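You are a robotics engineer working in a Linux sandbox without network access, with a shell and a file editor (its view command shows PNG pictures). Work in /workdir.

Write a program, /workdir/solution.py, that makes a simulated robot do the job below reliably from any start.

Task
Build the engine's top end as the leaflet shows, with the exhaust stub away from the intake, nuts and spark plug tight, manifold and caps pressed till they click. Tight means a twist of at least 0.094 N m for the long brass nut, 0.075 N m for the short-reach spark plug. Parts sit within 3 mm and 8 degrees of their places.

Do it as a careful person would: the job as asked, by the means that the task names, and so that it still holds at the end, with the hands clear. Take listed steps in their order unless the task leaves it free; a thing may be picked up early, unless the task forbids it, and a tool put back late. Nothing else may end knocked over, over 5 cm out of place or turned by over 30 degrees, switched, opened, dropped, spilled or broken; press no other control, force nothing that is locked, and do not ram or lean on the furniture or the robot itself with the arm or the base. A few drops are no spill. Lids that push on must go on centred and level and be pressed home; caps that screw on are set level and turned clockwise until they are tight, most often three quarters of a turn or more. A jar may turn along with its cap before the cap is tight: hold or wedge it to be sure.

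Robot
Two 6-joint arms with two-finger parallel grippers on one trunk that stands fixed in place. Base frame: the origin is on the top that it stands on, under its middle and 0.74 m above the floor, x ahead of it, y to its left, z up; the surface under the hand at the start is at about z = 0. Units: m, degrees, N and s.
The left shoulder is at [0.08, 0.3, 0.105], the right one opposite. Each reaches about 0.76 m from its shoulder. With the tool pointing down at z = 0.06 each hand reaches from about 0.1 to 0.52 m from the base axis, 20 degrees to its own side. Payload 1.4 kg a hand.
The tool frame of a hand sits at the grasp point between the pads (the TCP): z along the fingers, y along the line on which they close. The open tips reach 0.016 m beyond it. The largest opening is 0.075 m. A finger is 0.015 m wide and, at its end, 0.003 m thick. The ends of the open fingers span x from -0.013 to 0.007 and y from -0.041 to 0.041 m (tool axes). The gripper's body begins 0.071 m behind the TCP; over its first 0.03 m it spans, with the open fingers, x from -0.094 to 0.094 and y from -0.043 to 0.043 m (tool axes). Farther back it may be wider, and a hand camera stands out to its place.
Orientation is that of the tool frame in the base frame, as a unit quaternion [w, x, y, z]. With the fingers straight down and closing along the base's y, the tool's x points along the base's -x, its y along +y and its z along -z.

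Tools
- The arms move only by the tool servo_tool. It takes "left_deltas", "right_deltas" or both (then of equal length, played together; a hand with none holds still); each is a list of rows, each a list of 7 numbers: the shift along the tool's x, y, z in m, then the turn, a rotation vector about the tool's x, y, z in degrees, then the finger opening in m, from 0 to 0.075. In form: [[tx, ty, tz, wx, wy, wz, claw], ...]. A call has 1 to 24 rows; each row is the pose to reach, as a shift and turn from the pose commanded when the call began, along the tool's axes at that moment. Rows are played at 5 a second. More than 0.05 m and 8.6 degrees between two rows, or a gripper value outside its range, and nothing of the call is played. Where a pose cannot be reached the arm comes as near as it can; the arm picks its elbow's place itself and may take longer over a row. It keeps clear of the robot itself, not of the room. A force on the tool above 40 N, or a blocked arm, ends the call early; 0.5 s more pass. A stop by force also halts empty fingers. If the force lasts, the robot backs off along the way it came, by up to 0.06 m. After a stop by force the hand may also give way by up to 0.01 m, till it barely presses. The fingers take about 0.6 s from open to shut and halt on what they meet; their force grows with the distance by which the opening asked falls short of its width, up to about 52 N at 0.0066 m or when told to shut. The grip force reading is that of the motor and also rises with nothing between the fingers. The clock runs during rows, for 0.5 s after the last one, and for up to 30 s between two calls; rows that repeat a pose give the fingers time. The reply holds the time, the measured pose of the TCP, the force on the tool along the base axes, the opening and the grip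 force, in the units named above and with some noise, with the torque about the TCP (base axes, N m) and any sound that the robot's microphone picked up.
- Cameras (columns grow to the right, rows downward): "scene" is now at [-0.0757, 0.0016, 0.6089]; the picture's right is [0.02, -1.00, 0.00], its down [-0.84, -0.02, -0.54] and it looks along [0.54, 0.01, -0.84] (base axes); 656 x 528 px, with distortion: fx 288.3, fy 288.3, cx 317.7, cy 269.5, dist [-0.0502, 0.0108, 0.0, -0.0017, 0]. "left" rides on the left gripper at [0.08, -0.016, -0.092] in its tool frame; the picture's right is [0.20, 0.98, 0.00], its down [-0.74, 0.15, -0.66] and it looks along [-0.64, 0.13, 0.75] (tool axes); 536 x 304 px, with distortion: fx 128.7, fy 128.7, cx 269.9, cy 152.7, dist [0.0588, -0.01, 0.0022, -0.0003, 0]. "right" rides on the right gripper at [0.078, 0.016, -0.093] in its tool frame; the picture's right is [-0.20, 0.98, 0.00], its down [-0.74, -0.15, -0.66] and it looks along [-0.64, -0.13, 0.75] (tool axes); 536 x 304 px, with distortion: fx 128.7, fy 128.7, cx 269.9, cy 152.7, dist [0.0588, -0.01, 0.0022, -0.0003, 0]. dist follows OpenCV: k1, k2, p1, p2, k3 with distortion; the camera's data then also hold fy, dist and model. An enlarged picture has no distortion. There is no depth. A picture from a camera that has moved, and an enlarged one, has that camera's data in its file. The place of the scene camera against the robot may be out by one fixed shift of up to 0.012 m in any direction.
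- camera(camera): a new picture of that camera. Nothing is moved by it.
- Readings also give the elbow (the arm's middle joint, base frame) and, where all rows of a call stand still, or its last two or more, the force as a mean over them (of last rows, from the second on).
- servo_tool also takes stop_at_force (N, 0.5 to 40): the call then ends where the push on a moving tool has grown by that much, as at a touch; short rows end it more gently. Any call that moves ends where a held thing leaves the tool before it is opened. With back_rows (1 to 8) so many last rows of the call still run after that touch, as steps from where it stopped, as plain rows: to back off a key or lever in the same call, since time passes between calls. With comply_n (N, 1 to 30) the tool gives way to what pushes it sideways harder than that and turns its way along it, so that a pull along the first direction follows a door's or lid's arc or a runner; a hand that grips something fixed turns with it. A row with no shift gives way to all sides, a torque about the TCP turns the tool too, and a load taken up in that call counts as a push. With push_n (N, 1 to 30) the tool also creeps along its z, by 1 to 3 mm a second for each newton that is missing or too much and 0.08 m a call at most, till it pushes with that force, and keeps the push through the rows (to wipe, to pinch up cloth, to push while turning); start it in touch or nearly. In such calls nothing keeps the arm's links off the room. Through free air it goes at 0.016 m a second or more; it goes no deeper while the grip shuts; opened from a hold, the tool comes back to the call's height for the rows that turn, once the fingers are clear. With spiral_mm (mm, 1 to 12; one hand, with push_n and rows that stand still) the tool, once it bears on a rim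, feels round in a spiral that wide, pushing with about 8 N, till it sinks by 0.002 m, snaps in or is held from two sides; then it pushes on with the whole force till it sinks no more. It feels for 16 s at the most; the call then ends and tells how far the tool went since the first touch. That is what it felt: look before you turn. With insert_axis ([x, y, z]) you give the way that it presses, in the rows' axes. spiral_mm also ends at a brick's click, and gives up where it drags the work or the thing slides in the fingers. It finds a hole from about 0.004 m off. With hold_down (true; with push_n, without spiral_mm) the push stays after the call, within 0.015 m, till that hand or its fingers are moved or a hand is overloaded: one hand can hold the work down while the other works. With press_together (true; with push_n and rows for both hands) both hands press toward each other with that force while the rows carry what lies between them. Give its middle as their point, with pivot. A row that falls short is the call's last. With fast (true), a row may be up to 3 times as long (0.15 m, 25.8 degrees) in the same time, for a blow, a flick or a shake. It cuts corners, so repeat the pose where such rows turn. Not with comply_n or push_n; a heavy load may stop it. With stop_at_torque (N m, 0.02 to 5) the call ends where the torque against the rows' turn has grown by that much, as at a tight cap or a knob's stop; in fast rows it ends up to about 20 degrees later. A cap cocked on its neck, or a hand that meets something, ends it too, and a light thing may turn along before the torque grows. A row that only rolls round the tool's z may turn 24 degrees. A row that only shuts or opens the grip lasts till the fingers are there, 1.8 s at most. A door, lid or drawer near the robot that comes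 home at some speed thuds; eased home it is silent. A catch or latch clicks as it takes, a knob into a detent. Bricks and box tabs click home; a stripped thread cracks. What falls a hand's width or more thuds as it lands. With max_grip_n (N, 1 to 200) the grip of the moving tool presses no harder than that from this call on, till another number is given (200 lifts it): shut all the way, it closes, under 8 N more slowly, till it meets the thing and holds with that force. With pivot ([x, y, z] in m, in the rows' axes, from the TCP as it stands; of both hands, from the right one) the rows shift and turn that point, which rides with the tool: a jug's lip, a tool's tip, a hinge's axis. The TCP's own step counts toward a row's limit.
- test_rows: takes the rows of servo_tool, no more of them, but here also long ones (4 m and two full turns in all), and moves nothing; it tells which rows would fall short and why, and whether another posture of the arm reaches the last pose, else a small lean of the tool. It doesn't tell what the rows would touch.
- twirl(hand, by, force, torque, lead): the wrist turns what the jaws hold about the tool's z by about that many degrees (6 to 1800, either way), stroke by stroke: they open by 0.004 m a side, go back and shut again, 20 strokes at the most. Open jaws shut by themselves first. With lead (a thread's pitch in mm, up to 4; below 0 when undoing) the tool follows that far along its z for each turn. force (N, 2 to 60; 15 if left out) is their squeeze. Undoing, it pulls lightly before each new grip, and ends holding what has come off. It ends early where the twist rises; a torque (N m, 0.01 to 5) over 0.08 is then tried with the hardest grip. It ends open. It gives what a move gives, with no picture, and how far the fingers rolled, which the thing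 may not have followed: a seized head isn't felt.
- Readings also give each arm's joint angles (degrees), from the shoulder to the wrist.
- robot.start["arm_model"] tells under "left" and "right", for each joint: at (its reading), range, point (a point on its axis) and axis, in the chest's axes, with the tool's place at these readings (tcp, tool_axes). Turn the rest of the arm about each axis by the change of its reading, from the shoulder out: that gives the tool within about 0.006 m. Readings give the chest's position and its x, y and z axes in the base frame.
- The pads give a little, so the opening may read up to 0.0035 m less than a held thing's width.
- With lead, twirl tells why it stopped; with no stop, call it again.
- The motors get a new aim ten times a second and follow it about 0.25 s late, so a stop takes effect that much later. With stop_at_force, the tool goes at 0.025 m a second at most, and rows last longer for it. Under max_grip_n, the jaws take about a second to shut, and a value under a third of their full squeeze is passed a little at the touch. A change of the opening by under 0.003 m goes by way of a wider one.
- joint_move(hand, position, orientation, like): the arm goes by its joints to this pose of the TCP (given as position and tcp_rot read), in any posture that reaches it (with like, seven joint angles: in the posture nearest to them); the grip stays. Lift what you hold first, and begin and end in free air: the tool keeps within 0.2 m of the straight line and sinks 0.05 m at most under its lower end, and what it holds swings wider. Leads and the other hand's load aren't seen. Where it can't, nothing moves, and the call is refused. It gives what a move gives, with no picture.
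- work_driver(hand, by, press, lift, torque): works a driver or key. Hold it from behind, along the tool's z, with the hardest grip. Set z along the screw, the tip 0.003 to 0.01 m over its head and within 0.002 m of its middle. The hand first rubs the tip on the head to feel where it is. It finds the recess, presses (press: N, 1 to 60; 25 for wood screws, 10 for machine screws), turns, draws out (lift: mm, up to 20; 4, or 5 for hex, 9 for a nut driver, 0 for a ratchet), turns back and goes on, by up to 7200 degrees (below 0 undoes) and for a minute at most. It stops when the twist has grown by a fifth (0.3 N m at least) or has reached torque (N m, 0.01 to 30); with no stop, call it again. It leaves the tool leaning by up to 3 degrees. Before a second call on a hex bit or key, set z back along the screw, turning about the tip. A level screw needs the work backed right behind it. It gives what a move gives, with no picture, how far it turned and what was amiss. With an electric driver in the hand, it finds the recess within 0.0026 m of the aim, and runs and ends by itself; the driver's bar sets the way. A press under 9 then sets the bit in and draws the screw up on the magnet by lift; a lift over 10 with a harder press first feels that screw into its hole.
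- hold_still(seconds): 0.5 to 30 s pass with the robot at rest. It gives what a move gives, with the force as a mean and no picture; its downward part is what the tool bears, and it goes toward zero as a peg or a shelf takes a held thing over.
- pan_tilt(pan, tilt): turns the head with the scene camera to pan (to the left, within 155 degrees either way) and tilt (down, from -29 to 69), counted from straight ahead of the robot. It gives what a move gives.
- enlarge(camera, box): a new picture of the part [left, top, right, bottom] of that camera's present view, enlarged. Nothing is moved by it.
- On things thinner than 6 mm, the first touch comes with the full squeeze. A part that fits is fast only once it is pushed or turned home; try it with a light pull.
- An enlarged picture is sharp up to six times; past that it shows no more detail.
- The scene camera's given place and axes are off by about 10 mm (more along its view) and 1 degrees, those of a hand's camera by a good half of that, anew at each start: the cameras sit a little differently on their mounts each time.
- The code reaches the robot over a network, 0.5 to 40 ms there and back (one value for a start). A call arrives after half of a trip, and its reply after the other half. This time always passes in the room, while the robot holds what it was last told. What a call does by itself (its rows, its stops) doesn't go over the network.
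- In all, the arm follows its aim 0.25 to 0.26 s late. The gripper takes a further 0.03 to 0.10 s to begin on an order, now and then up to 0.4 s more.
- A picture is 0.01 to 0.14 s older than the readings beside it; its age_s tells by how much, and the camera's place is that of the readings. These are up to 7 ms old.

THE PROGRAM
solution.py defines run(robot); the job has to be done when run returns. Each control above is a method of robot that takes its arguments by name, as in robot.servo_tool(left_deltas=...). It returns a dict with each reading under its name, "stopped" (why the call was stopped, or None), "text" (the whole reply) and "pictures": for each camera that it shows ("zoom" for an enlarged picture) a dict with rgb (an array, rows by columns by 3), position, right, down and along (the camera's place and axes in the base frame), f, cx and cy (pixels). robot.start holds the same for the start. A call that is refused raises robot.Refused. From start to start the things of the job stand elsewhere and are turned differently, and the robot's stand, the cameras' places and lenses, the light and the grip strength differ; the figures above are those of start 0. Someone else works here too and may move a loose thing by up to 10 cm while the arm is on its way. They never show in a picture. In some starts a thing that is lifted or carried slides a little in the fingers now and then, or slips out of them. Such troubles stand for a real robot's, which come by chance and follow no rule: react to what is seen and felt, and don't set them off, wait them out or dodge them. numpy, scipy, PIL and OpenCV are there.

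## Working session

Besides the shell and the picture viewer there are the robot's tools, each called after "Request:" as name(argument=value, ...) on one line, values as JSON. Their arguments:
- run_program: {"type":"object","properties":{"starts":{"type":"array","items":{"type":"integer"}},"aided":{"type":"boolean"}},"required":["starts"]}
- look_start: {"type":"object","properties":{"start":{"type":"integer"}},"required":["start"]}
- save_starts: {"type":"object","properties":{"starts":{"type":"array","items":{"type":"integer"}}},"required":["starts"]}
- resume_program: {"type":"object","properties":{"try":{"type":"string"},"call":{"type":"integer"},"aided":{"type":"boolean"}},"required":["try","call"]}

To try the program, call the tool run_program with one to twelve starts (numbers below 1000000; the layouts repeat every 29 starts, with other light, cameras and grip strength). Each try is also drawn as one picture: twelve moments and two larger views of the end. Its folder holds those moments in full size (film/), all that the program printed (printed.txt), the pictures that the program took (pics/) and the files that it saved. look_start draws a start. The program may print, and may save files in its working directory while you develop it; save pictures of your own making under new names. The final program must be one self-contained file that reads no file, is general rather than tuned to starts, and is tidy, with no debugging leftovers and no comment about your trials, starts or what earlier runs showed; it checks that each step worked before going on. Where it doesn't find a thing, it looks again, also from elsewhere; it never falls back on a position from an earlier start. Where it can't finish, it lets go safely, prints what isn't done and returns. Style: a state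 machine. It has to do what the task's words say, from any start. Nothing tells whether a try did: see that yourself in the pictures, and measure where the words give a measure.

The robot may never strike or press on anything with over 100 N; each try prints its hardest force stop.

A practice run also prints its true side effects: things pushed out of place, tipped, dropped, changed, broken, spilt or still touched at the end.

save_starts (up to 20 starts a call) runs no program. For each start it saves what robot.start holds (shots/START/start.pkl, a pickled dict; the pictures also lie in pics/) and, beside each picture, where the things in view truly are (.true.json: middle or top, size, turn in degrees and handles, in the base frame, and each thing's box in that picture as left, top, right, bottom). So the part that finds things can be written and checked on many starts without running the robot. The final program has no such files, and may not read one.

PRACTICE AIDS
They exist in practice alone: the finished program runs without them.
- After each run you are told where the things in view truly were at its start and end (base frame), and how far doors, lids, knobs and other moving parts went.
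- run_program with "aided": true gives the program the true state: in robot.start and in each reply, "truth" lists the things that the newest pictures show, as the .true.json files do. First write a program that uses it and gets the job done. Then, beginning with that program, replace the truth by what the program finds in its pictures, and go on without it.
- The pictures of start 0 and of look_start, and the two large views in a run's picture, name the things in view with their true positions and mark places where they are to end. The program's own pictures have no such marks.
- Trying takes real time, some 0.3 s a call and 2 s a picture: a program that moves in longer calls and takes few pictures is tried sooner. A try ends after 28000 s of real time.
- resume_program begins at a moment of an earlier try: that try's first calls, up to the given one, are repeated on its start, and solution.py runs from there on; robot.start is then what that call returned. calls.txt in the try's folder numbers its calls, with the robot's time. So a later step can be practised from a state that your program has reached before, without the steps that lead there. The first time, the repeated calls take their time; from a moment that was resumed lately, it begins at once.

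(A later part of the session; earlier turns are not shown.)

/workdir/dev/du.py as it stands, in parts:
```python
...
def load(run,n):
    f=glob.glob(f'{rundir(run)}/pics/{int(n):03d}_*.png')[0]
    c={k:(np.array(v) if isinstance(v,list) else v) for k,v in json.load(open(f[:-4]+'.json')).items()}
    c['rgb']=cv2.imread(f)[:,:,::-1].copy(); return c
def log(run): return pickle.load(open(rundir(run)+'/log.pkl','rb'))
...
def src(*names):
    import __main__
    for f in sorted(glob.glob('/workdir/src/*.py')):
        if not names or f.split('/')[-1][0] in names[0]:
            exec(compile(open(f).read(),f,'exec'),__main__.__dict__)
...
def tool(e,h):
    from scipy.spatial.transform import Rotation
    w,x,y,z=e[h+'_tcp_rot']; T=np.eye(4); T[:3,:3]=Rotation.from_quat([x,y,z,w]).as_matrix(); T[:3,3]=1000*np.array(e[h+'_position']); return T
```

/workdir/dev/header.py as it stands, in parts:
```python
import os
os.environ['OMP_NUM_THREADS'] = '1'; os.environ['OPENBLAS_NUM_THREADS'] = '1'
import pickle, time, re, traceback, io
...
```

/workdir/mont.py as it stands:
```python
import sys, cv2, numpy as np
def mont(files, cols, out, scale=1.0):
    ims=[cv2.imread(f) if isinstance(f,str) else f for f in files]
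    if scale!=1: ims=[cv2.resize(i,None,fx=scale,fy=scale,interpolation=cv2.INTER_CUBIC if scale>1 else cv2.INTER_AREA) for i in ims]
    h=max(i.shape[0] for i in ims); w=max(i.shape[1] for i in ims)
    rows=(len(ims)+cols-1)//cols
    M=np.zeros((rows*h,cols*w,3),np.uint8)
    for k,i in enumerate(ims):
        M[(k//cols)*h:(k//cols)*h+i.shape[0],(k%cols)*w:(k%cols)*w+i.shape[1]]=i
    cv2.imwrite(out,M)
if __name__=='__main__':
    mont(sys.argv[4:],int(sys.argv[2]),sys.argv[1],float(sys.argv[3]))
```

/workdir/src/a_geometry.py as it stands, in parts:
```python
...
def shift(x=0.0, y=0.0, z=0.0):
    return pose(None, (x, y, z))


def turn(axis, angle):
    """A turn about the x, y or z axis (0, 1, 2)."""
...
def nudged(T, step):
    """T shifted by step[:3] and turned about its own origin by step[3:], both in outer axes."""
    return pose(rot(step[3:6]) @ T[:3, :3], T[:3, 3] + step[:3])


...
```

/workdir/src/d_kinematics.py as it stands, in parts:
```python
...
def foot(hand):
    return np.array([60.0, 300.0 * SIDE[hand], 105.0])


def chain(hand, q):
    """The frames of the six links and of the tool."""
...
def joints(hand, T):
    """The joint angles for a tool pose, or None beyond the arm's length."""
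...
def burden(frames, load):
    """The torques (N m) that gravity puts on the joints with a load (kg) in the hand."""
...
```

```bash
cd /workdir/dev && cat > cal4.py <<'E'
from du import *
src('acd')
from scipy.optimize import least_squares, minimize
PE,out=pickle.load(open('ba3.pkl','rb'))
print(out[1].keys())
B={0:(310.7,5.5),1:(260.7,105.5),2:(260.7,105.5),3:(310.7,105.5),4:(260.7,5.5),6:(310.7,-44.5),8:(310.7,-44.5),9:(310.7,55.5),10:(310.7,55.5),12:(310.7,55.5),16:(310.7,-44.5),17:(310.7,55.5)}
for s in (0,1,2,4,8,16):
  for h in SIDE:
    D=[o for o in out if o['s']==s and o['h']==h]
    print(s,h)
    for o in D:
        q=joints(h,o['tool']); qt=joints(h,shift(*B[s])@o['T']@inv(o['M']))
        print('  ',q.round(0),(qt-q).round(2),burden(chain(h,q),0).round(1)[1:],round(o.get('score',0),2))
E
python3 cal4.py
```

```text
dict_keys(['s', 'h', 'E', 'T', 'M', 'tool', 'read', 'aim', 'info', 'score'])
0 left
   [-49.  13. -24.  76.  -0.  -0.] [-0.92 -0.53  0.56 -0.04  1.72 -0.73] [6.9 5.1 0.8 0.  0. ] 0.61
   [-52.  21. -35.  84.   1.  67.] [-0.41  0.23 -0.57  0.66  1.57 -0.54] [ 7.6  4.8  0.7 -0.  -0. ] 0.61
   [-45.  20. -35.  85.  -1. -67.] [-1.02  0.28 -0.68  0.57  1.78 -0.76] [7.5 4.8 0.7 0.  0. ] 0.64
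   [-62. -13.  10.  47.  29.  -9.] [-1.32 -0.4   0.64  0.22  1.95 -0.53] [ 3.9  5.7  1.1 -0.1 -0. ] 0.61
   [-32.   2. -11.  67. -35. -14.] [-0.53 -0.56  0.28  0.22  1.42 -0.26] [5.6 5.2 0.9 0.2 0. ] 0.58
   [-49.  -1.  10.  70.  -0.   0.] [-0.64 -0.45  0.43 -0.08  1.57 -0.75] [5.  5.3 0.5 0.  0. ] 0.54
   [-42. -13.  22.  56.  -3. -34.] [-0.85 -0.41  0.06  0.47  1.65 -0.61] [3.8 5.6 0.8 0.  0. ] 0.57
0 right
   [ 48.  12. -23.  76.   0.  -0.] [-0.68  0.81 -0.72  2.13  0.15  1.07] [ 6.8  5.1  0.8 -0.  -0. ] 0.67
   [ 45.  20. -34.  84.   1.  67.] [-0.58  1.57 -2.08  2.62  0.02  1.01] [ 7.5  4.8  0.7 -0.  -0. ] 0.69
   [ 52.  19. -33.  84.  -1. -67.] [-1.3   0.91 -0.72  2.26  0.54  0.65] [7.5 4.8 0.7 0.  0. ] 0.69
   [ 35. -14.  10.  47.  30. -10.] [-1.28  0.48  0.14  1.91  0.9   0.59] [ 3.8  5.7  1.1 -0.1 -0. ] 0.69
   [ 66.   2. -11.  67. -35. -14.] [-0.78 -0.26  1.27  0.65  0.38  0.74] [5.5 5.2 0.9 0.2 0. ] 0.69
   [48. -2. 10. 70. -0.  0.] [-1.13  0.47  0.1   1.31  0.14  0.61] [4.9 5.3 0.5 0.  0. ] 0.66
   [ 41. -14.  23.  56.   3.  34.] [-1.23  0.71 -0.14  1.43  0.4   0.7 ] [ 3.7  5.6  0.8 -0.  -0. ] 0.67
1 left
   [-42. -11.   1.  75.  -0.  -0.] [-3.74 -2.02  0.97 -2.2   3.56 -3.13] [3.7 5.1 0.8 0.  0. ] 0.65
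   [-47.  -5.  -5.  80.   2.  66.] [-3.47 -1.27  0.3  -2.03  3.4  -3.2 ] [ 4.3  5.   0.7 -0.  -0. ] 0.66
   [-37.  -5.  -5.  81.  -2. -65.] [-3.7  -1.94  0.9  -2.31  3.3  -3.06] [4.3 5.  0.7 0.  0. ] 0.68
   [-15. -17.   4.  77. -40.  -3.] [-2.   -3.27  1.55 -2.98  2.53 -1.93] [2.7 5.  0.8 0.2 0. ] 0.64
   [-42. -25.  28.  76.   0.  -0.] [-4.74 -2.18  0.63 -1.71  3.01 -4.42] [ 1.8  5.2  0.5 -0.  -0. ] 0.63
   [-30. -37.  35.  67.  -5. -29.] [-4.32 -2.93  0.52 -1.31  3.55 -3.74] [0.7 5.4 0.8 0.  0. ] 0.63
1 right
   [ 61.  31. -50.  84.   0.  -0.] [-0.75 -0.68  2.26  0.39  1.48  0.16] [ 8.8  4.7  0.8 -0.  -0. ] 0.67
   [52. -1. -1. 45. 27. -7.] [-0.84 -0.08  0.65  1.79  1.95 -0.36] [ 5.6  5.7  1.1 -0.1 -0. ] 0.71
   [ 76.  15. -25.  67. -34. -17.] [-0.46 -0.38  2.    0.36  1.57  0.09] [7.2 5.2 0.9 0.2 0. ] 0.67
   [61. 12. -5. 71.  0.  0.] [-0.93  0.    1.07  0.82  1.67 -0.22] [ 6.8  5.2  0.5 -0.  -0. ] 0.66
   [56. -0. 11. 54.  2. 35.] [-0.88  0.2   0.52  1.34  1.72 -0.32] [ 5.5  5.6  0.8 -0.  -0. ] 0.67
2 left
   [-40. -11.   1.  76.   0.  -1.] [-3.46 -2.53  0.98 -2.17  2.51 -2.08] [ 3.5  5.1  0.8 -0.   0. ] 0.62
   [-45.  -6.  -4.  80.   2.  65.] [-3.06 -2.38  1.17 -2.48  2.01 -1.97] [ 4.1  5.   0.7 -0.  -0. ] 0.63
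   [-35.  -6.  -4.  81.  -2. -66.] [-3.03 -2.41  0.93 -2.35  1.9  -1.5 ] [4.1 5.  0.7 0.  0. ] 0.65
   [-63. -34.  20.  62.  36. -18.] [-7.83 -0.2  -1.37  2.18  6.03 -5.71] [ 0.9  5.2  1.1 -0.2 -0. ] 0.65
   [-13. -18.   4.  78. -40.  -3.] [-1.73 -3.84  1.5  -2.96  1.58 -0.75] [2.6 4.9 0.8 0.2 0. ] 0.61
   [-40. -26.  28.  76.  -0.   0.] [-4.89 -2.74  0.52 -1.58  2.01 -3.62] [1.7 5.1 0.5 0.  0. ] 0.57
   [-28. -38.  36.  67.  -5. -29.] [-4.1  -3.26  0.1  -0.98  2.44 -2.65] [0.5 5.3 0.8 0.  0. ] 0.62
2 right
   [ 62.  35. -56.  86.  -0.  -0.] [ 1.13  0.2  -0.42 -0.54 -1.66 -4.38] [9.1 4.6 0.8 0.  0. ] 0.67
   [52.  1. -3. 44. 28. -7.] [ 1.41 -0.69  0.69 -0.91 -2.02 -4.72] [ 5.9  5.7  1.2 -0.1 -0. ] 0.72
   [ 76.  18. -29.  68. -34. -17.] [ 1.63  0.24  0.03 -0.37 -1.87 -4.26] [7.5 5.2 0.9 0.2 0. ] 0.67
   [62. 14. -7. 72. -0. -0.] [ 1.36 -0.13  0.24 -0.99 -1.3  -4.34] [7.1 5.2 0.5 0.  0. ] 0.65
   [57.  2.  9. 54.  2. 36.] [ 1.78 -0.12 -0.02 -0.56 -1.8  -3.98] [ 5.8  5.6  0.8 -0.  -0. ] 0.66
4 left
   [-59.   3. -12.  74.   0.  -0.] [-3.04 -1.73  1.61 -3.2   2.27 -2.47] [ 5.6  5.1  0.8 -0.  -0. ] 0.56
   [-62.   9. -20.  81.   1.  66.] [-2.27 -1.05  0.73 -2.83  1.51 -2.2 ] [ 6.2  5.   0.7 -0.  -0. ] 0.64
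   [-54.  10. -21.  81.  -1. -67.] [-2.69 -1.62  1.56 -3.19  1.76 -2.21] [6.3 5.  0.7 0.  0. ] 0.59
   [-74. -21.  15.  51.  32. -12.] [-4.56 -0.54  0.23 -1.07  4.   -3.34] [ 2.7  5.6  1.1 -0.2 -0. ] 0.58
   [-38.  -6.  -4.  69. -37. -11.] [-2.5  -3.12  2.41 -4.3   2.5  -2.34] [4.4 5.2 0.9 0.2 0. ] 0.53
   [-59. -11.  18.  71.   0.   0.] [-3.17 -1.66  0.97 -2.69  1.61 -3.23] [ 3.8  5.2  0.5 -0.  -0. ] 0.53
   [-50. -22.  28.  59.  -3. -33.] [-3.76 -2.37  1.08 -2.27  2.59 -3.14] [2.6 5.5 0.8 0.  0. ] 0.56
4 right
   [ 58.   1. -10.  74.  -0.   0.] [ 1.66 -0.85  0.84 -0.75 -1.39  4.23] [5.3 5.1 0.8 0.  0. ] 0.63
   [ 53.   7. -18.  81.   1.  66.] [ 1.31 -0.69  0.77 -0.91 -1.19  3.81] [ 6.   5.   0.7 -0.  -0. ] 0.62
   [ 61.   7. -18.  81.  -1. -66.] [ 1.29 -0.98  1.23 -1.   -1.02  4.12] [6.  5.  0.7 0.  0. ] 0.68
   [ 41. -23.  16.  52.  32. -12.] [ 1.39 -1.86  1.15 -0.78 -1.46  3.55] [ 2.5  5.5  1.1 -0.2 -0. ] 0.66
   [ 79.  -7.  -3.  70. -37. -10.] [ 2.37 -0.05  0.49  0.31 -1.86  5.28] [4.2 5.2 0.8 0.2 0. ] 0.63
   [ 57. -13.  19.  72.  -0.   0.] [ 1.69 -1.34  1.32 -1.21 -1.1   4.32] [ 3.5  5.2  0.5  0.  -0. ] 0.63
   [ 49. -25.  30.  60.   4.  32.] [ 1.5  -1.18  0.65 -0.45 -1.23  4.09] [ 2.3  5.5  0.8 -0.  -0. ] 0.64
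8 left
   [-54.  21. -34.  78.   0.  -0.] [-3.63 -2.54  3.05 -5.52  3.69  1.3 ] [ 7.7  5.   0.8 -0.  -0. ] 0.57
   [-65.  -7.   5.  46.  29.  -9.] [-4.56 -0.5   0.04 -2.73  5.12  1.4 ] [ 4.8  5.7  1.1 -0.1 -0. ] 0.58
   [-54.   5.   3.  70.  -0.  -0.] [-3.89 -1.92  1.36 -4.44  2.94  0.76] [5.9 5.3 0.5 0.  0. ] 0.53
   [-48.  -7.  17.  55.  -2. -35.] [-4.62 -2.43  1.34 -3.83  4.27  0.53] [4.6 5.6 0.8 0.  0. ] 0.57
8 right
   [ 45.   4. -13.  74.  -0.  -0.] [-0.5   1.6  -1.85  3.07 -1.3  -3.29] [5.6 5.1 0.8 0.  0. ] 0.61
   [ 41.  10. -21.  81.   1.  66.] [ 0.09  1.7  -2.06  3.12 -1.64 -3.17] [ 6.3  5.   0.7 -0.  -0. ] 0.6
   [ 49.  10. -21.  81.  -1. -67.] [-0.66  2.24 -2.86  3.77 -1.13 -3.17] [6.3 5.  0.7 0.  0. ] 0.63
   [ 30. -21.  15.  51.  31. -12.] [-0.33  1.56 -0.83  2.58 -1.05 -3.14] [ 2.8  5.6  1.1 -0.2 -0. ] 0.62
   [ 65.  -5.  -4.  69. -36. -11.] [-0.73  0.56 -0.46  1.78 -0.81 -3.84] [4.5 5.2 0.9 0.2 0. ] 0.6
   [ 45. -10.  17.  71.   0.  -0.] [-0.45  1.94 -1.73  2.71 -1.71 -3.42] [ 3.8  5.2  0.5 -0.   0. ] 0.56
   [ 37. -22.  28.  59.   4.  32.] [-0.38  1.93 -1.3   2.39 -1.32 -3.3 ] [ 2.6  5.5  0.8 -0.  -0. ] 0.61
16 left
   [-52.  24. -39.  80.   0.  -0.] [ 1.91  3.85 -4.57  6.96  0.81  2.12] [ 8.1  4.9  0.8 -0.  -0. ] 0.59
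   [-37.  10. -20.  66. -34. -16.] [ 1.91  4.21 -4.58  7.57  0.63  1.92] [6.7 5.2 0.9 0.2 0. ] 0.58
   [-52.   7.   0.  71.  -0.   0.] [ 2.88  3.17 -2.56  5.58  0.89  2.8 ] [6.3 5.2 0.5 0.  0. ] 0.6
   [-46.  -5.  15.  54.  -2. -35.] [ 2.71  3.44 -2.2   5.09  0.4   2.89] [4.9 5.6 0.8 0.  0. ] 0.59
16 right
   [ 43.   5. -14.  74.  -0.   0.] [ 0.26 -0.91  0.91  0.19 -0.13  3.67] [5.9 5.1 0.8 0.  0. ] 0.65
   [ 39.  12. -23.  82.   1.  67.] [ 0.26 -0.57  0.44  0.18 -0.03  3.62] [ 6.6  4.9  0.7 -0.  -0. ] 0.63
   [ 47.  12. -24.  82.  -1. -66.] [-0.54 -0.44  0.32  0.58  0.32  3.24] [6.6 4.9 0.7 0.  0. ] 0.68
   [ 28. -19.  14.  50.  31. -11.] [-0.7  -0.99  0.71  0.84  0.76  2.66] [ 3.1  5.6  1.1 -0.2 -0. ] 0.67
   [ 62.  -4.  -6.  69. -36. -12.] [ 0.63 -0.68  1.03  0.58 -0.36  4.3 ] [4.7 5.2 0.9 0.2 0. ] 0.65
   [43. -9. 16. 71. -0. -0.] [-0.16 -0.54  0.41  0.45  0.03  3.58] [4.1 5.2 0.5 0.  0. ] 0.63
   [ 35. -20.  27.  58.   3.  33.] [-0.29 -0.65  0.35  0.51  0.37  3.3 ] [ 2.8  5.5  0.8 -0.  -0. ] 0.66
```

```bash
cd /workdir/dev && cat > cal5.py <<'E'
import os; os.environ['OMP_NUM_THREADS']='1'
from du import *
src('acd')
from scipy.optimize import least_squares, minimize
PE,out=pickle.load(open('ba3.pkl','rb'))
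B={0:(310.7,5.5),1:(260.7,105.5),2:(260.7,105.5),3:(310.7,105.5),4:(260.7,5.5),6:(310.7,-44.5),8:(310.7,-44.5),9:(310.7,55.5),10:(310.7,55.5),12:(310.7,55.5),16:(310.7,-44.5),17:(310.7,55.5)}
names=[f'{a}{i}' for a in ('base','off','sag','gain','tool') for i in range(6)]+[f'link{i}{a}' for i in range(1,5) for a in 'xyz']
def fk(h,q,tau,p):
    b,o,sg,g,t=p[:30].reshape(5,6); L=np.array(LINKS,float); L[1:5]+=p[30:].reshape(4,3)
    T=shift(*foot(h))@nudged(np.eye(4),b)
    for ax,l,a in zip(AXES,L,q+o+sg*tau+g*(q-[0,0,0,70,0,0])/100): T=T@shift(*l)@turn(ax,a)
    return T@FLANGE@nudged(np.eye(4),t)
s0=np.r_[5,5,3,.3,.3,.01,[2]*6,.01,.05,.1,.3,.3,.3,[.5]*6,[1]*3,[.3]*3,[1]*12]; N=len(s0)
G=[]
for s in B:
  for h in SIDE:
    D=[o for o in out if o['s']==s and o['h']==h]
    for o in D: o['q']=joints(o['h'],o['tool']); o['tau']=burden(chain(o['h'],o['q']),0)
    f=lambda p: np.concatenate([gap(fk(h,o['q'],o['tau'],p),shift(*B[s])@o['T']@inv(o['M'])) for o in D])
    r=least_squares(lambda p:np.r_[f(p)*np.tile([3,3,3,10,10,10],len(D)),p/s0],np.zeros(N))
    J=np.array([(f(r.x)-f(r.x+1e-3*e))/1e-3 for e in np.eye(N)]).T
    G.append((s,h,J,f(r.x)+J@r.x,len(D)))
def cov(J,n,th):
    S=J@np.diag(th[:N]**2)@J.T
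    for k in range(n):
        Jq=J[6*k:6*k+6,6:12]; S[6*k:6*k+6,6*k:6*k+6]+=Jq@np.diag(th[N:N+6]**2)@Jq.T+np.diag(np.repeat(th[N+6:]**2,3))+1e-6*np.eye(6)
    return S
def nll(l,full=False):
    th=np.exp(l); A=np.diag(1/s0**2); b=np.zeros(N); c=0
    for s,h,J,y,n in G:
        S=cov(J,n,th); Si=np.linalg.inv(S); A=A+J.T@Si@J; b=b+J.T@Si@y; c+=y@Si@y+np.linalg.slogdet(S)[1]
    m=np.linalg.solve(A,b)
    if full: return th,m,np.sqrt(np.diag(np.linalg.inv(A)))
    return 0.5*(c-b@m+np.linalg.slogdet(A)[1])
r=minimize(nll,np.log(np.r_[s0,[.08]*6,.15,.05]),method='L-BFGS-B',options=dict(maxiter=80))
th,m,e=nll(r.x,True); print(r.fun)
print(' | '.join('%s sd %.2f m %.2f±%.2f'%(a,b,c,d) for a,b,c,d in zip(names,th,m,e))); print(th[N:])
for s,h,J,y,n in G:
    p=m+np.diag(th[:N]**2)@J.T@np.linalg.solve(cov(J,n,th),y-J@m); print(s,h,p[:5].round(1),p[6:12].round(1),p[24:30].round(1))
E
python3 cal5.py
```

```text
-214.45867089414702
base0 sd 9.71 m 0.40±1.87 | base1 sd 2.43 m -0.61±0.53 | base2 sd 0.43 m -1.55±1.25 | base3 sd 0.16 m 0.09±0.04 | base4 sd 0.18 m -0.80±0.06 | base5 sd 0.01 m -0.00±0.01 | off0 sd 0.39 m -0.01±0.09 | off1 sd 0.00 m -0.01±0.29 | off2 sd 0.38 m 0.25±0.53 | off3 sd 2.43 m 0.07±0.55 | off4 sd 1.26 m 0.28±0.26 | off5 sd 2.09 m 0.13±0.50 | sag0 sd 0.01 m 0.00±0.01 | sag1 sd 0.00 m 0.05±0.03 | sag2 sd 0.00 m 0.00±0.07 | sag3 sd 0.00 m 0.25±0.10 | sag4 sd 0.00 m 0.08±0.28 | sag5 sd 0.30 m 0.11±0.30 | gain0 sd 0.00 m -0.20±0.12 | gain1 sd 0.00 m 0.16±0.36 | gain2 sd 0.00 m 0.27±0.18 | gain3 sd 0.00 m -0.12±0.25 | gain4 sd 0.00 m -0.45±0.17 | gain5 sd 0.00 m -0.24±0.04 | tool0 sd 0.64 m 1.28±0.17 | tool1 sd 0.72 m 0.20±0.28 | tool2 sd 0.37 m -1.76±0.28 | tool3 sd 0.09 m 0.03±0.03 | tool4 sd 0.13 m -0.11±0.03 | tool5 sd 0.13 m -0.01±0.29 | link1x sd 0.08 m 0.18±0.66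 | link1y sd 0.01 m -0.01±0.87 | link1z sd 1.50 m -0.19±0.95 | link2x sd 0.01 m -0.01±0.99 | link2y sd 0.01 m -0.01±0.87 | link2z sd 0.01 m -0.93±0.64 | link3x sd 0.01 m 0.44±0.66 | link3y sd 0.01 m -0.01±0.87 | link3z sd 0.01 m 0.10±0.97 | link4x sd 0.01 m -0.66±0.53 | link4y sd 0.01 m -0.01±0.87 | link4z sd 0.61 m 1.65±0.48
[0.0988 0.0011 0.0002 0.0002 0.0002 0.0391 0.2934 0.1076]
0 left [ 0.4  1.  -1.5  0.2 -0.9] [-0.3 -0.   0.3 -0.2  0.7 -0.4] [ 1.7 -0.3 -2.   0.  -0.1  0. ]
0 right [ 8.4 -2.1 -1.6  0.  -0.8] [-0.1 -0.   0.6  1.7  0.5  1.8] [ 1.2  1.2 -1.8 -0.  -0.2 -0. ]
1 left [-13.5  -1.   -1.4   0.2  -0.9] [-0.4 -0.   0.3 -3.5  1.3 -0.4] [ 1.6  0.3 -1.8  0.1  0.  -0. ]
1 right [ 4.4 -3.8 -1.7 -0.2 -0.8] [-0.4 -0.   0.4  1.3  2.4  0.5] [ 0.6  0.6 -1.3  0.1 -0.  -0. ]
2 left [-15.9  -0.1  -1.5   0.1  -0.7] [ 0.  -0.  -0.4 -3.3  0.2  0.9] [ 1.1 -0.8 -1.5 -0.  -0.   0. ]
2 right [-3.9  2.  -1.5  0.2 -0.8] [ 0.3 -0.   0.4 -1.2 -0.5 -5.2] [ 1.5  0.8 -1.8  0.1 -0.  -0. ]
3 left [-2.9 -0.6 -1.6  0.1 -0.9] [-0.1 -0.  -0.2 -0.2  1.  -1.8] [ 1.1  0.5 -1.9  0.1 -0.2 -0. ]
3 right [-1.1 -0.8 -1.5 -0.1 -0.8] [-0.2 -0.   0.9 -0.7  0.8 -0.8] [ 0.2  0.2 -1.9  0.1  0.  -0. ]
4 left [-13.2  -0.1  -1.4   0.2  -0.8] [ 0.1 -0.   0.1 -3.5 -0.  -0.1] [ 1.7  0.3 -1.9 -0.  -0.1 -0. ]
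4 right [-5.2 -3.  -1.5 -0.  -0.9] [ 0.1 -0.   0.6 -1.4  0.1  3. ] [ 0.4  1.  -1.6  0.1 -0.1 -0. ]
6 left [ 9.7  5.5 -1.6  0.3 -1. ] [ 0.4 -0.   0.7  1.9 -2.1 -2.4] [ 1.7 -0.8 -1.6 -0.  -0.2  0. ]
6 right [ 9.9 -0.6 -1.6  0.3 -0.8] [ 0.5 -0.   0.4  2.3 -1.6  1.3] [ 1.9  0.7 -2.   0.1 -0.3 -0. ]
8 left [-17.8  -4.7  -1.3   0.2  -0.9] [-0.1 -0.  -0.1 -4.7  1.   4. ] [ 1.9  0.  -1.7 -0.1 -0.3  0. ]
8 right [10.3  2.5 -1.7  0.1 -0.4] [ 0.7 -0.  -0.4  3.4 -1.6 -2.2] [ 0.8 -0.4 -1.9 -0.1 -0.1 -0. ]
9 left [ 6.9  1.4 -1.6  0.  -0.7] [-0.1 -0.   0.1  1.7 -0.3  1.6] [ 1.5 -0.9 -1.7 -0.  -0.3  0. ]
9 right [ 9.   0.5 -1.6  0.2 -0.6] [ 0.2 -0.   0.4  2.  -1.  -1.4] [ 1.3  1.3 -1.6  0.1 -0.  -0. ]
10 left [ 2.3 -0.6 -1.6 -0.1 -0.8] [-0.8 -0.  -0.2  0.8  2.4 -1.5] [ 1.8  0.4 -1.8  0.1 -0.2 -0. ]
10 right [ 0.3 -0.3 -1.6  0.1 -0.7] [ 0.  -0.   0.3  0.2  0.5 -1.4] [ 0.4  0.5 -1.7  0.  -0.  -0. ]
12 left [-0.8  1.2 -1.5  0.1 -1. ] [ 0.1 -0.   0.3 -0.4 -0.6  0.8] [ 1.4 -0.8 -2.   0.1 -0.2  0. ]
12 right [ 6.8 -4.3 -1.6  0.1 -0.7] [ 0.  -0.   0.5  1.4  1.1  1.8] [ 1.4  0.9 -1.8  0.   0.  -0. ]
16 left [23.2  0.  -1.8  0.2 -0.8] [ 0.  -0.   0.4  5.9  0.6 -0. ] [ 1.1 -0.6 -1.5  0.  -0.2  0. ]
16 right [ 1.1 -2.8 -1.6 -0.1 -1. ] [-0.1 -0.   0.2  0.3  0.8  3.6] [ 1.9  0.5 -2.3 -0.   0.  -0. ]
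17 left [ 2.  -2.3 -1.5 -0.  -1. ] [-0.7 -0.   0.3  0.   2.6  0.2] [ 2.1  0.3 -1.9 -0.  -0.  -0. ]
17 right [-9.2 -1.7 -1.5  0.1 -0.7] [ 0.7 -0.   0.1 -2.1 -1.3  1.4] [ 0.8  0.2 -1.5  0.1 -0.2 -0. ]
```

```bash
cd /workdir/dev && cat > cal6.py <<'E'
from du import *
src('acd')
def qstd(hand,j):
    s=SIDE[hand]; return np.array([-s*j[0],j[1],j[3]-90,j[4],s*(j[5]-90),-s*j[6]])
for s,h in ((16,'left'),(8,'left'),(0,'left')):
    L=log((6,s)); print(s,h)
    for e in [L[0]]+[e for e in L if e['pics'] and e['tag'][:2] in(('engine',h),('own',h))][2:]:
        q=qstd(h,e[h+'_joint angles']); print('  ',q,gap(chain(h,q)[-1],tool(e,h)).round(1),tool(e,h)[:3,3])
for s in (0,8,16,2):
    st=pickle.load(open(f'/workdir/shots/{s}/start.pkl','rb'))
    print(s,st['left_position'],st['left_tcp_rot'],st['left_joint angles'],st['left_elbow'],st['chest position'])
print(st['arm_model']['left'])
E
python3 cal6.py
```

```text
16 left
   [ -0.4  25.6 -11.4  76.7  -0.4  -0.5] [-0.  -0.2  0.2  0.   0.  -0.1] [398.5 295.9 101.8]
   [-0.  -5.1  0.4 69.7  0.  -0.2] [-0.2 -0.2  0.5 -0.1  0.   0. ] [357.3 299.6 211.9]
   [-52.1  24.  -38.9  80.2   0.3  -0. ] [-0.1 -0.1 -0.3 -0.   0.1  0. ] [311.9 -22.4 230.2]
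   [-63.4  -4.9   3.7  44.8  28.3  -8.1] [ 0.1 -0.1 -0.3  0.1 -0.   0.1] [292.7  -0.6 247.3]
   [-37.1  10.5 -20.1  66.5 -34.3 -16.1] [ 0.1 -0.1  0.4 -0.1 -0.1  0.1] [297.3  -9.7 270.6]
   [-52.3   7.4   0.4  70.6  -0.1  -0. ] [-0.   0.1 -0.1  0.1  0.  -0. ] [249.4  54.6 148.7]
   [-46.5  -4.8  15.5  54.1  -2.4 -34.9] [ 0.4 -0.1 -0.1 -0.   0.   0. ] [256.6  46.4 149.7]
8 left
   [ -0.3  25.6 -15.   80.4   0.3  -0.6] [-0.2 -0.3 -0.1 -0.1  0.  -0.1] [397.5 298.3 117.4]
   [ 0.2 -4.8  0.2 69.6 -0.1  0.2] [ 0.1  0.2 -0.1  0.   0.2  0. ] [359.1 301.1 211. ]
   [-53.5  20.7 -34.1  78.3   0.1  -0.1] [-0.1 -0.  -0.1 -0.  -0.1  0. ] [297.9 -21.3 230.7]
   [-65.1  -6.8   4.9  45.8  28.7  -8.5] [-0.  -0.3  0.6 -0.1 -0.   0. ] [279.7   2.5 249.9]
   [-37.6   8.5 -17.8  66.5 -34.5 -15.7] [-0.1 -0.1 -0.4  0.  -0.  -0.1] [286.6  -5.9 269.8]
   [-53.7   4.8   3.   70.1  -0.1  -0.1] [-0.2  0.1 -0.2  0.  -0.1  0.1] [237.3  57.8 149.9]
   [-47.7  -7.1  17.5  54.6  -2.3 -34.5] [ 0.1 -0.1  0.2 -0.   0.   0.1] [243.6  51.3 149.9]
0 left
   [ -0.4  25.6 -13.8  79.2  -0.4  -0.4] [-0.1 -0.4 -0.   0.   0.  -0. ] [397.9 295.8 112.2]
   [-0.3 -4.9 -0.1 70.   0.1 -0.3] [-0.2 -0.3 -0.3  0.1  0.  -0.1] [357.8 298.2 212.5]
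   [-48.6  13.1 -23.6  75.5  -0.2  -0.2] [ 0.3 -0.1  0.6 -0.  -0.1 -0.1] [305.4  20.8 230. ]
   [-52.3  20.5 -34.6  84.4   1.3  66.9] [ 0.2  0.2  0.2  0.  -0.  -0. ] [339.7  10.9 239.2]
   [-45.4  20.3 -34.8  84.5  -1.2 -66.8] [ 0.1  0.2 -0.5  0.1  0.  -0. ] [309.2 -15.  240.6]
   [-61.6 -12.9   9.8  46.8  29.4  -9.1] [ 0.1  0.2 -0.1  0.1  0.   0. ] [285.   43.1 250.4]
   [-31.6   2.4 -11.2  66.8 -35.2 -14. ] [ 0.1  0.2  0.1 -0.  -0.1 -0. ] [291.3  35.2 270.2]
   [-48.7  -1.5   9.6  70.1  -0.2   0.1] [ 0.1  0.   0.1 -0.   0.   0.1] [238.   96.7 149.7]
   [-42.3 -12.9  22.1  56.1  -2.7 -34.1] [ 0.3  0.1 -0.2  0.  -0.  -0. ] [245.   88.1 149.9]
0 [0.3979, 0.296, 0.1122] [-0.009, 0.0, 1.0, -0.003] [0.4, 25.6, 0.0, 76.2, 79.2, 89.6, 0.4] [0.1941, 0.2991, 0.3429] [-0.0001, 0.0001, 0.1051]
8 [0.3975, 0.2984, 0.1174] [-0.009, -0.003, 1.0, 0.002] [0.3, 25.6, 0.0, 75.1, 80.4, 90.3, 0.6] [0.1941, 0.2989, 0.3429] [0.0, 0.0001, 0.105]
16 [0.3985, 0.2962, 0.1019] [-0.008, 0.0, 1.0, -0.003] [0.4, 25.6, 0.0, 78.6, 76.7, 89.6, 0.4] [0.194, 0.2989, 0.3429] [-0.0002, 0.0001, 0.105]
2 [0.3958, 0.2963, 0.1173] [-0.012, -0.001, 1.0, -0.003] [0.4, 25.6, 0.0, 75.2, 80.7, 89.7, 0.5] [0.194, 0.2991, 0.343] [-0.0, 0.0001, 0.1051]
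{'at': [0.41, 25.56, 0.0, 75.2, 80.68, 89.66, 0.49], 'range': [[-148.0, 173.0], [-88.0, 118.0], [0.0, 0.0], [2.0, 175.0], [-88.0, 88.0], [2.0, 178.0], [-118.0, 118.0]], 'point': [[0.06, 0.3, -0.0409], [0.08, 0.2998, 0.0], [0.08, 0.2998, 0.0], [0.1939, 0.299, 0.2382], [0.4458, 0.2972, 0.2514], [0.4834, 0.297, 0.1765], [0.443, 0.2971, 0.1422]], 'axis': [[0.0, 0.0, -1.0], [0.0071, 1.0, 0.0], [0.0, 0.0, 0.0], [0.0071, 1.0, 0.0], [0.0071, 1.0, 0.0], [0.9997, -0.0071, -0.025], [0.0251, 0.0057, 0.9997]], 'slides': [False, False, False, False, False, False, False], 'tcp': [0.3958, 0.2963, 0.0123], 'tool_axes': [[-0.9997, -0.0015, 0.0251], [-0.0016, 1.0, -0.0057], [-0.0251, -0.0057, -0.9997]]}
```

```bash
cd /workdir/dev && python3 - <<'E'
s=open('cal5.py').read()
s=s.replace('''    T=shift(*foot(h))@nudged(np.eye(4),b)
''','''    Q0=np.array([0,26,-15,80,0,0.]); T=shift(*(chain(h,Q0)[-1]-chain(h,Q0+o)[-1])[:3,3])@shift(*foot(h))@nudged(np.eye(4),b)
''').replace("s0=np.r_[5,5,3,.3,.3,.01,[2]*6,.01,.05,.1,.3,.3,.3,[.5]*6,[1]*3,[.3]*3,[1]*12]","s0=np.r_[5,.1,5,.01,1,.01,[2]*6,.01,.2,.2,.5,.5,.5,[.01]*6,[2]*3,[.3]*3,[.01]*12]").replace("A=np.diag(1/s0**2)","A=np.diag(1/np.r_[s0[:6],[.01]*6,s0[12:]]**2)").replace("np.r_[s0,[.08]*6,.15,.05]","np.r_[2,2,2,.2,.2,.2,s0[6:18],[.2]*6,s0[24:30],[.5]*12,[.08]*6,.15,.05]").replace("p/s0]","p/np.maximum(s0,np.r_[3,3,3,np.zeros(N-3)])]")
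s=s[:s.rindex('for s,h,J,y,n in G')]
open('cal7.py','w').write(s)
E
python3 cal7.py; python3 -c "
import pickle,numpy as np
P,D=pickle.load(open('f2.pkl','rb')); D=np.array(list(D.values())); print(D.mean(0),D.std(0))"
```

```text
-141.6620240278852
base0 sd 0.05 m 1.30±0.33 | base1 sd 0.53 m 0.01±0.09 | base2 sd 0.00 m -1.56±0.25 | base3 sd 0.18 m 0.00±0.01 | base4 sd 0.16 m -0.81±0.06 | base5 sd 0.00 m 0.00±0.01 | off0 sd 0.32 m -0.00±0.01 | off1 sd 0.00 m -0.00±0.01 | off2 sd 0.00 m -0.00±0.01 | off3 sd 2.39 m -0.00±0.01 | off4 sd 1.25 m 0.00±0.01 | off5 sd 2.00 m 0.00±0.01 | sag0 sd 0.01 m 0.00±0.01 | sag1 sd 0.00 m 0.04±0.00 | sag2 sd 0.03 m 0.07±0.01 | sag3 sd 0.00 m 0.31±0.05 | sag4 sd 0.01 m 0.71±0.10 | sag5 sd 0.67 m 0.36±0.49 | gain0 sd 0.00 m -0.00±0.01 | gain1 sd 0.00 m 0.00±0.01 | gain2 sd 0.00 m 0.00±0.01 | gain3 sd 0.00 m -0.00±0.01 | gain4 sd 0.01 m -0.00±0.01 | gain5 sd 0.21 m -0.01±0.01 | tool0 sd 0.60 m 1.26±0.15 | tool1 sd 0.55 m 0.33±0.19 | tool2 sd 0.35 m -1.84±0.18 | tool3 sd 0.07 m 0.04±0.02 | tool4 sd 0.14 m -0.08±0.03 | tool5 sd 0.75 m 0.11±0.20 | link1x sd 0.02 m -0.00±0.01 | link1y sd 0.02 m 0.00±0.01 | link1z sd 0.01 m -0.00±0.01 | link2x sd 0.00 m -0.00±0.01 | link2y sd 0.02 m 0.00±0.01 | link2z sd 0.00 m 0.00±0.01 | link3x sd 0.00 m 0.00±0.01 | link3y sd 0.02 m 0.00±0.01 | link3z sd 1.22 m 0.00±0.01 | link4x sd 0.01 m -0.00±0.01 | link4y sd 0.02 m 0.00±0.01 | link4z sd 1.51 m 0.00±0.01
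[0.0342 0.028  0.0788 0.0013 0.0009 0.1113 0.4168 0.0965]
[ 0.87445006 -0.0742952   0.38560124  0.00684674 -0.00649861 -0.0429704 ] [4.05693177 4.0215115  5.96152381 0.29967786 0.22962462 0.25640204]
```

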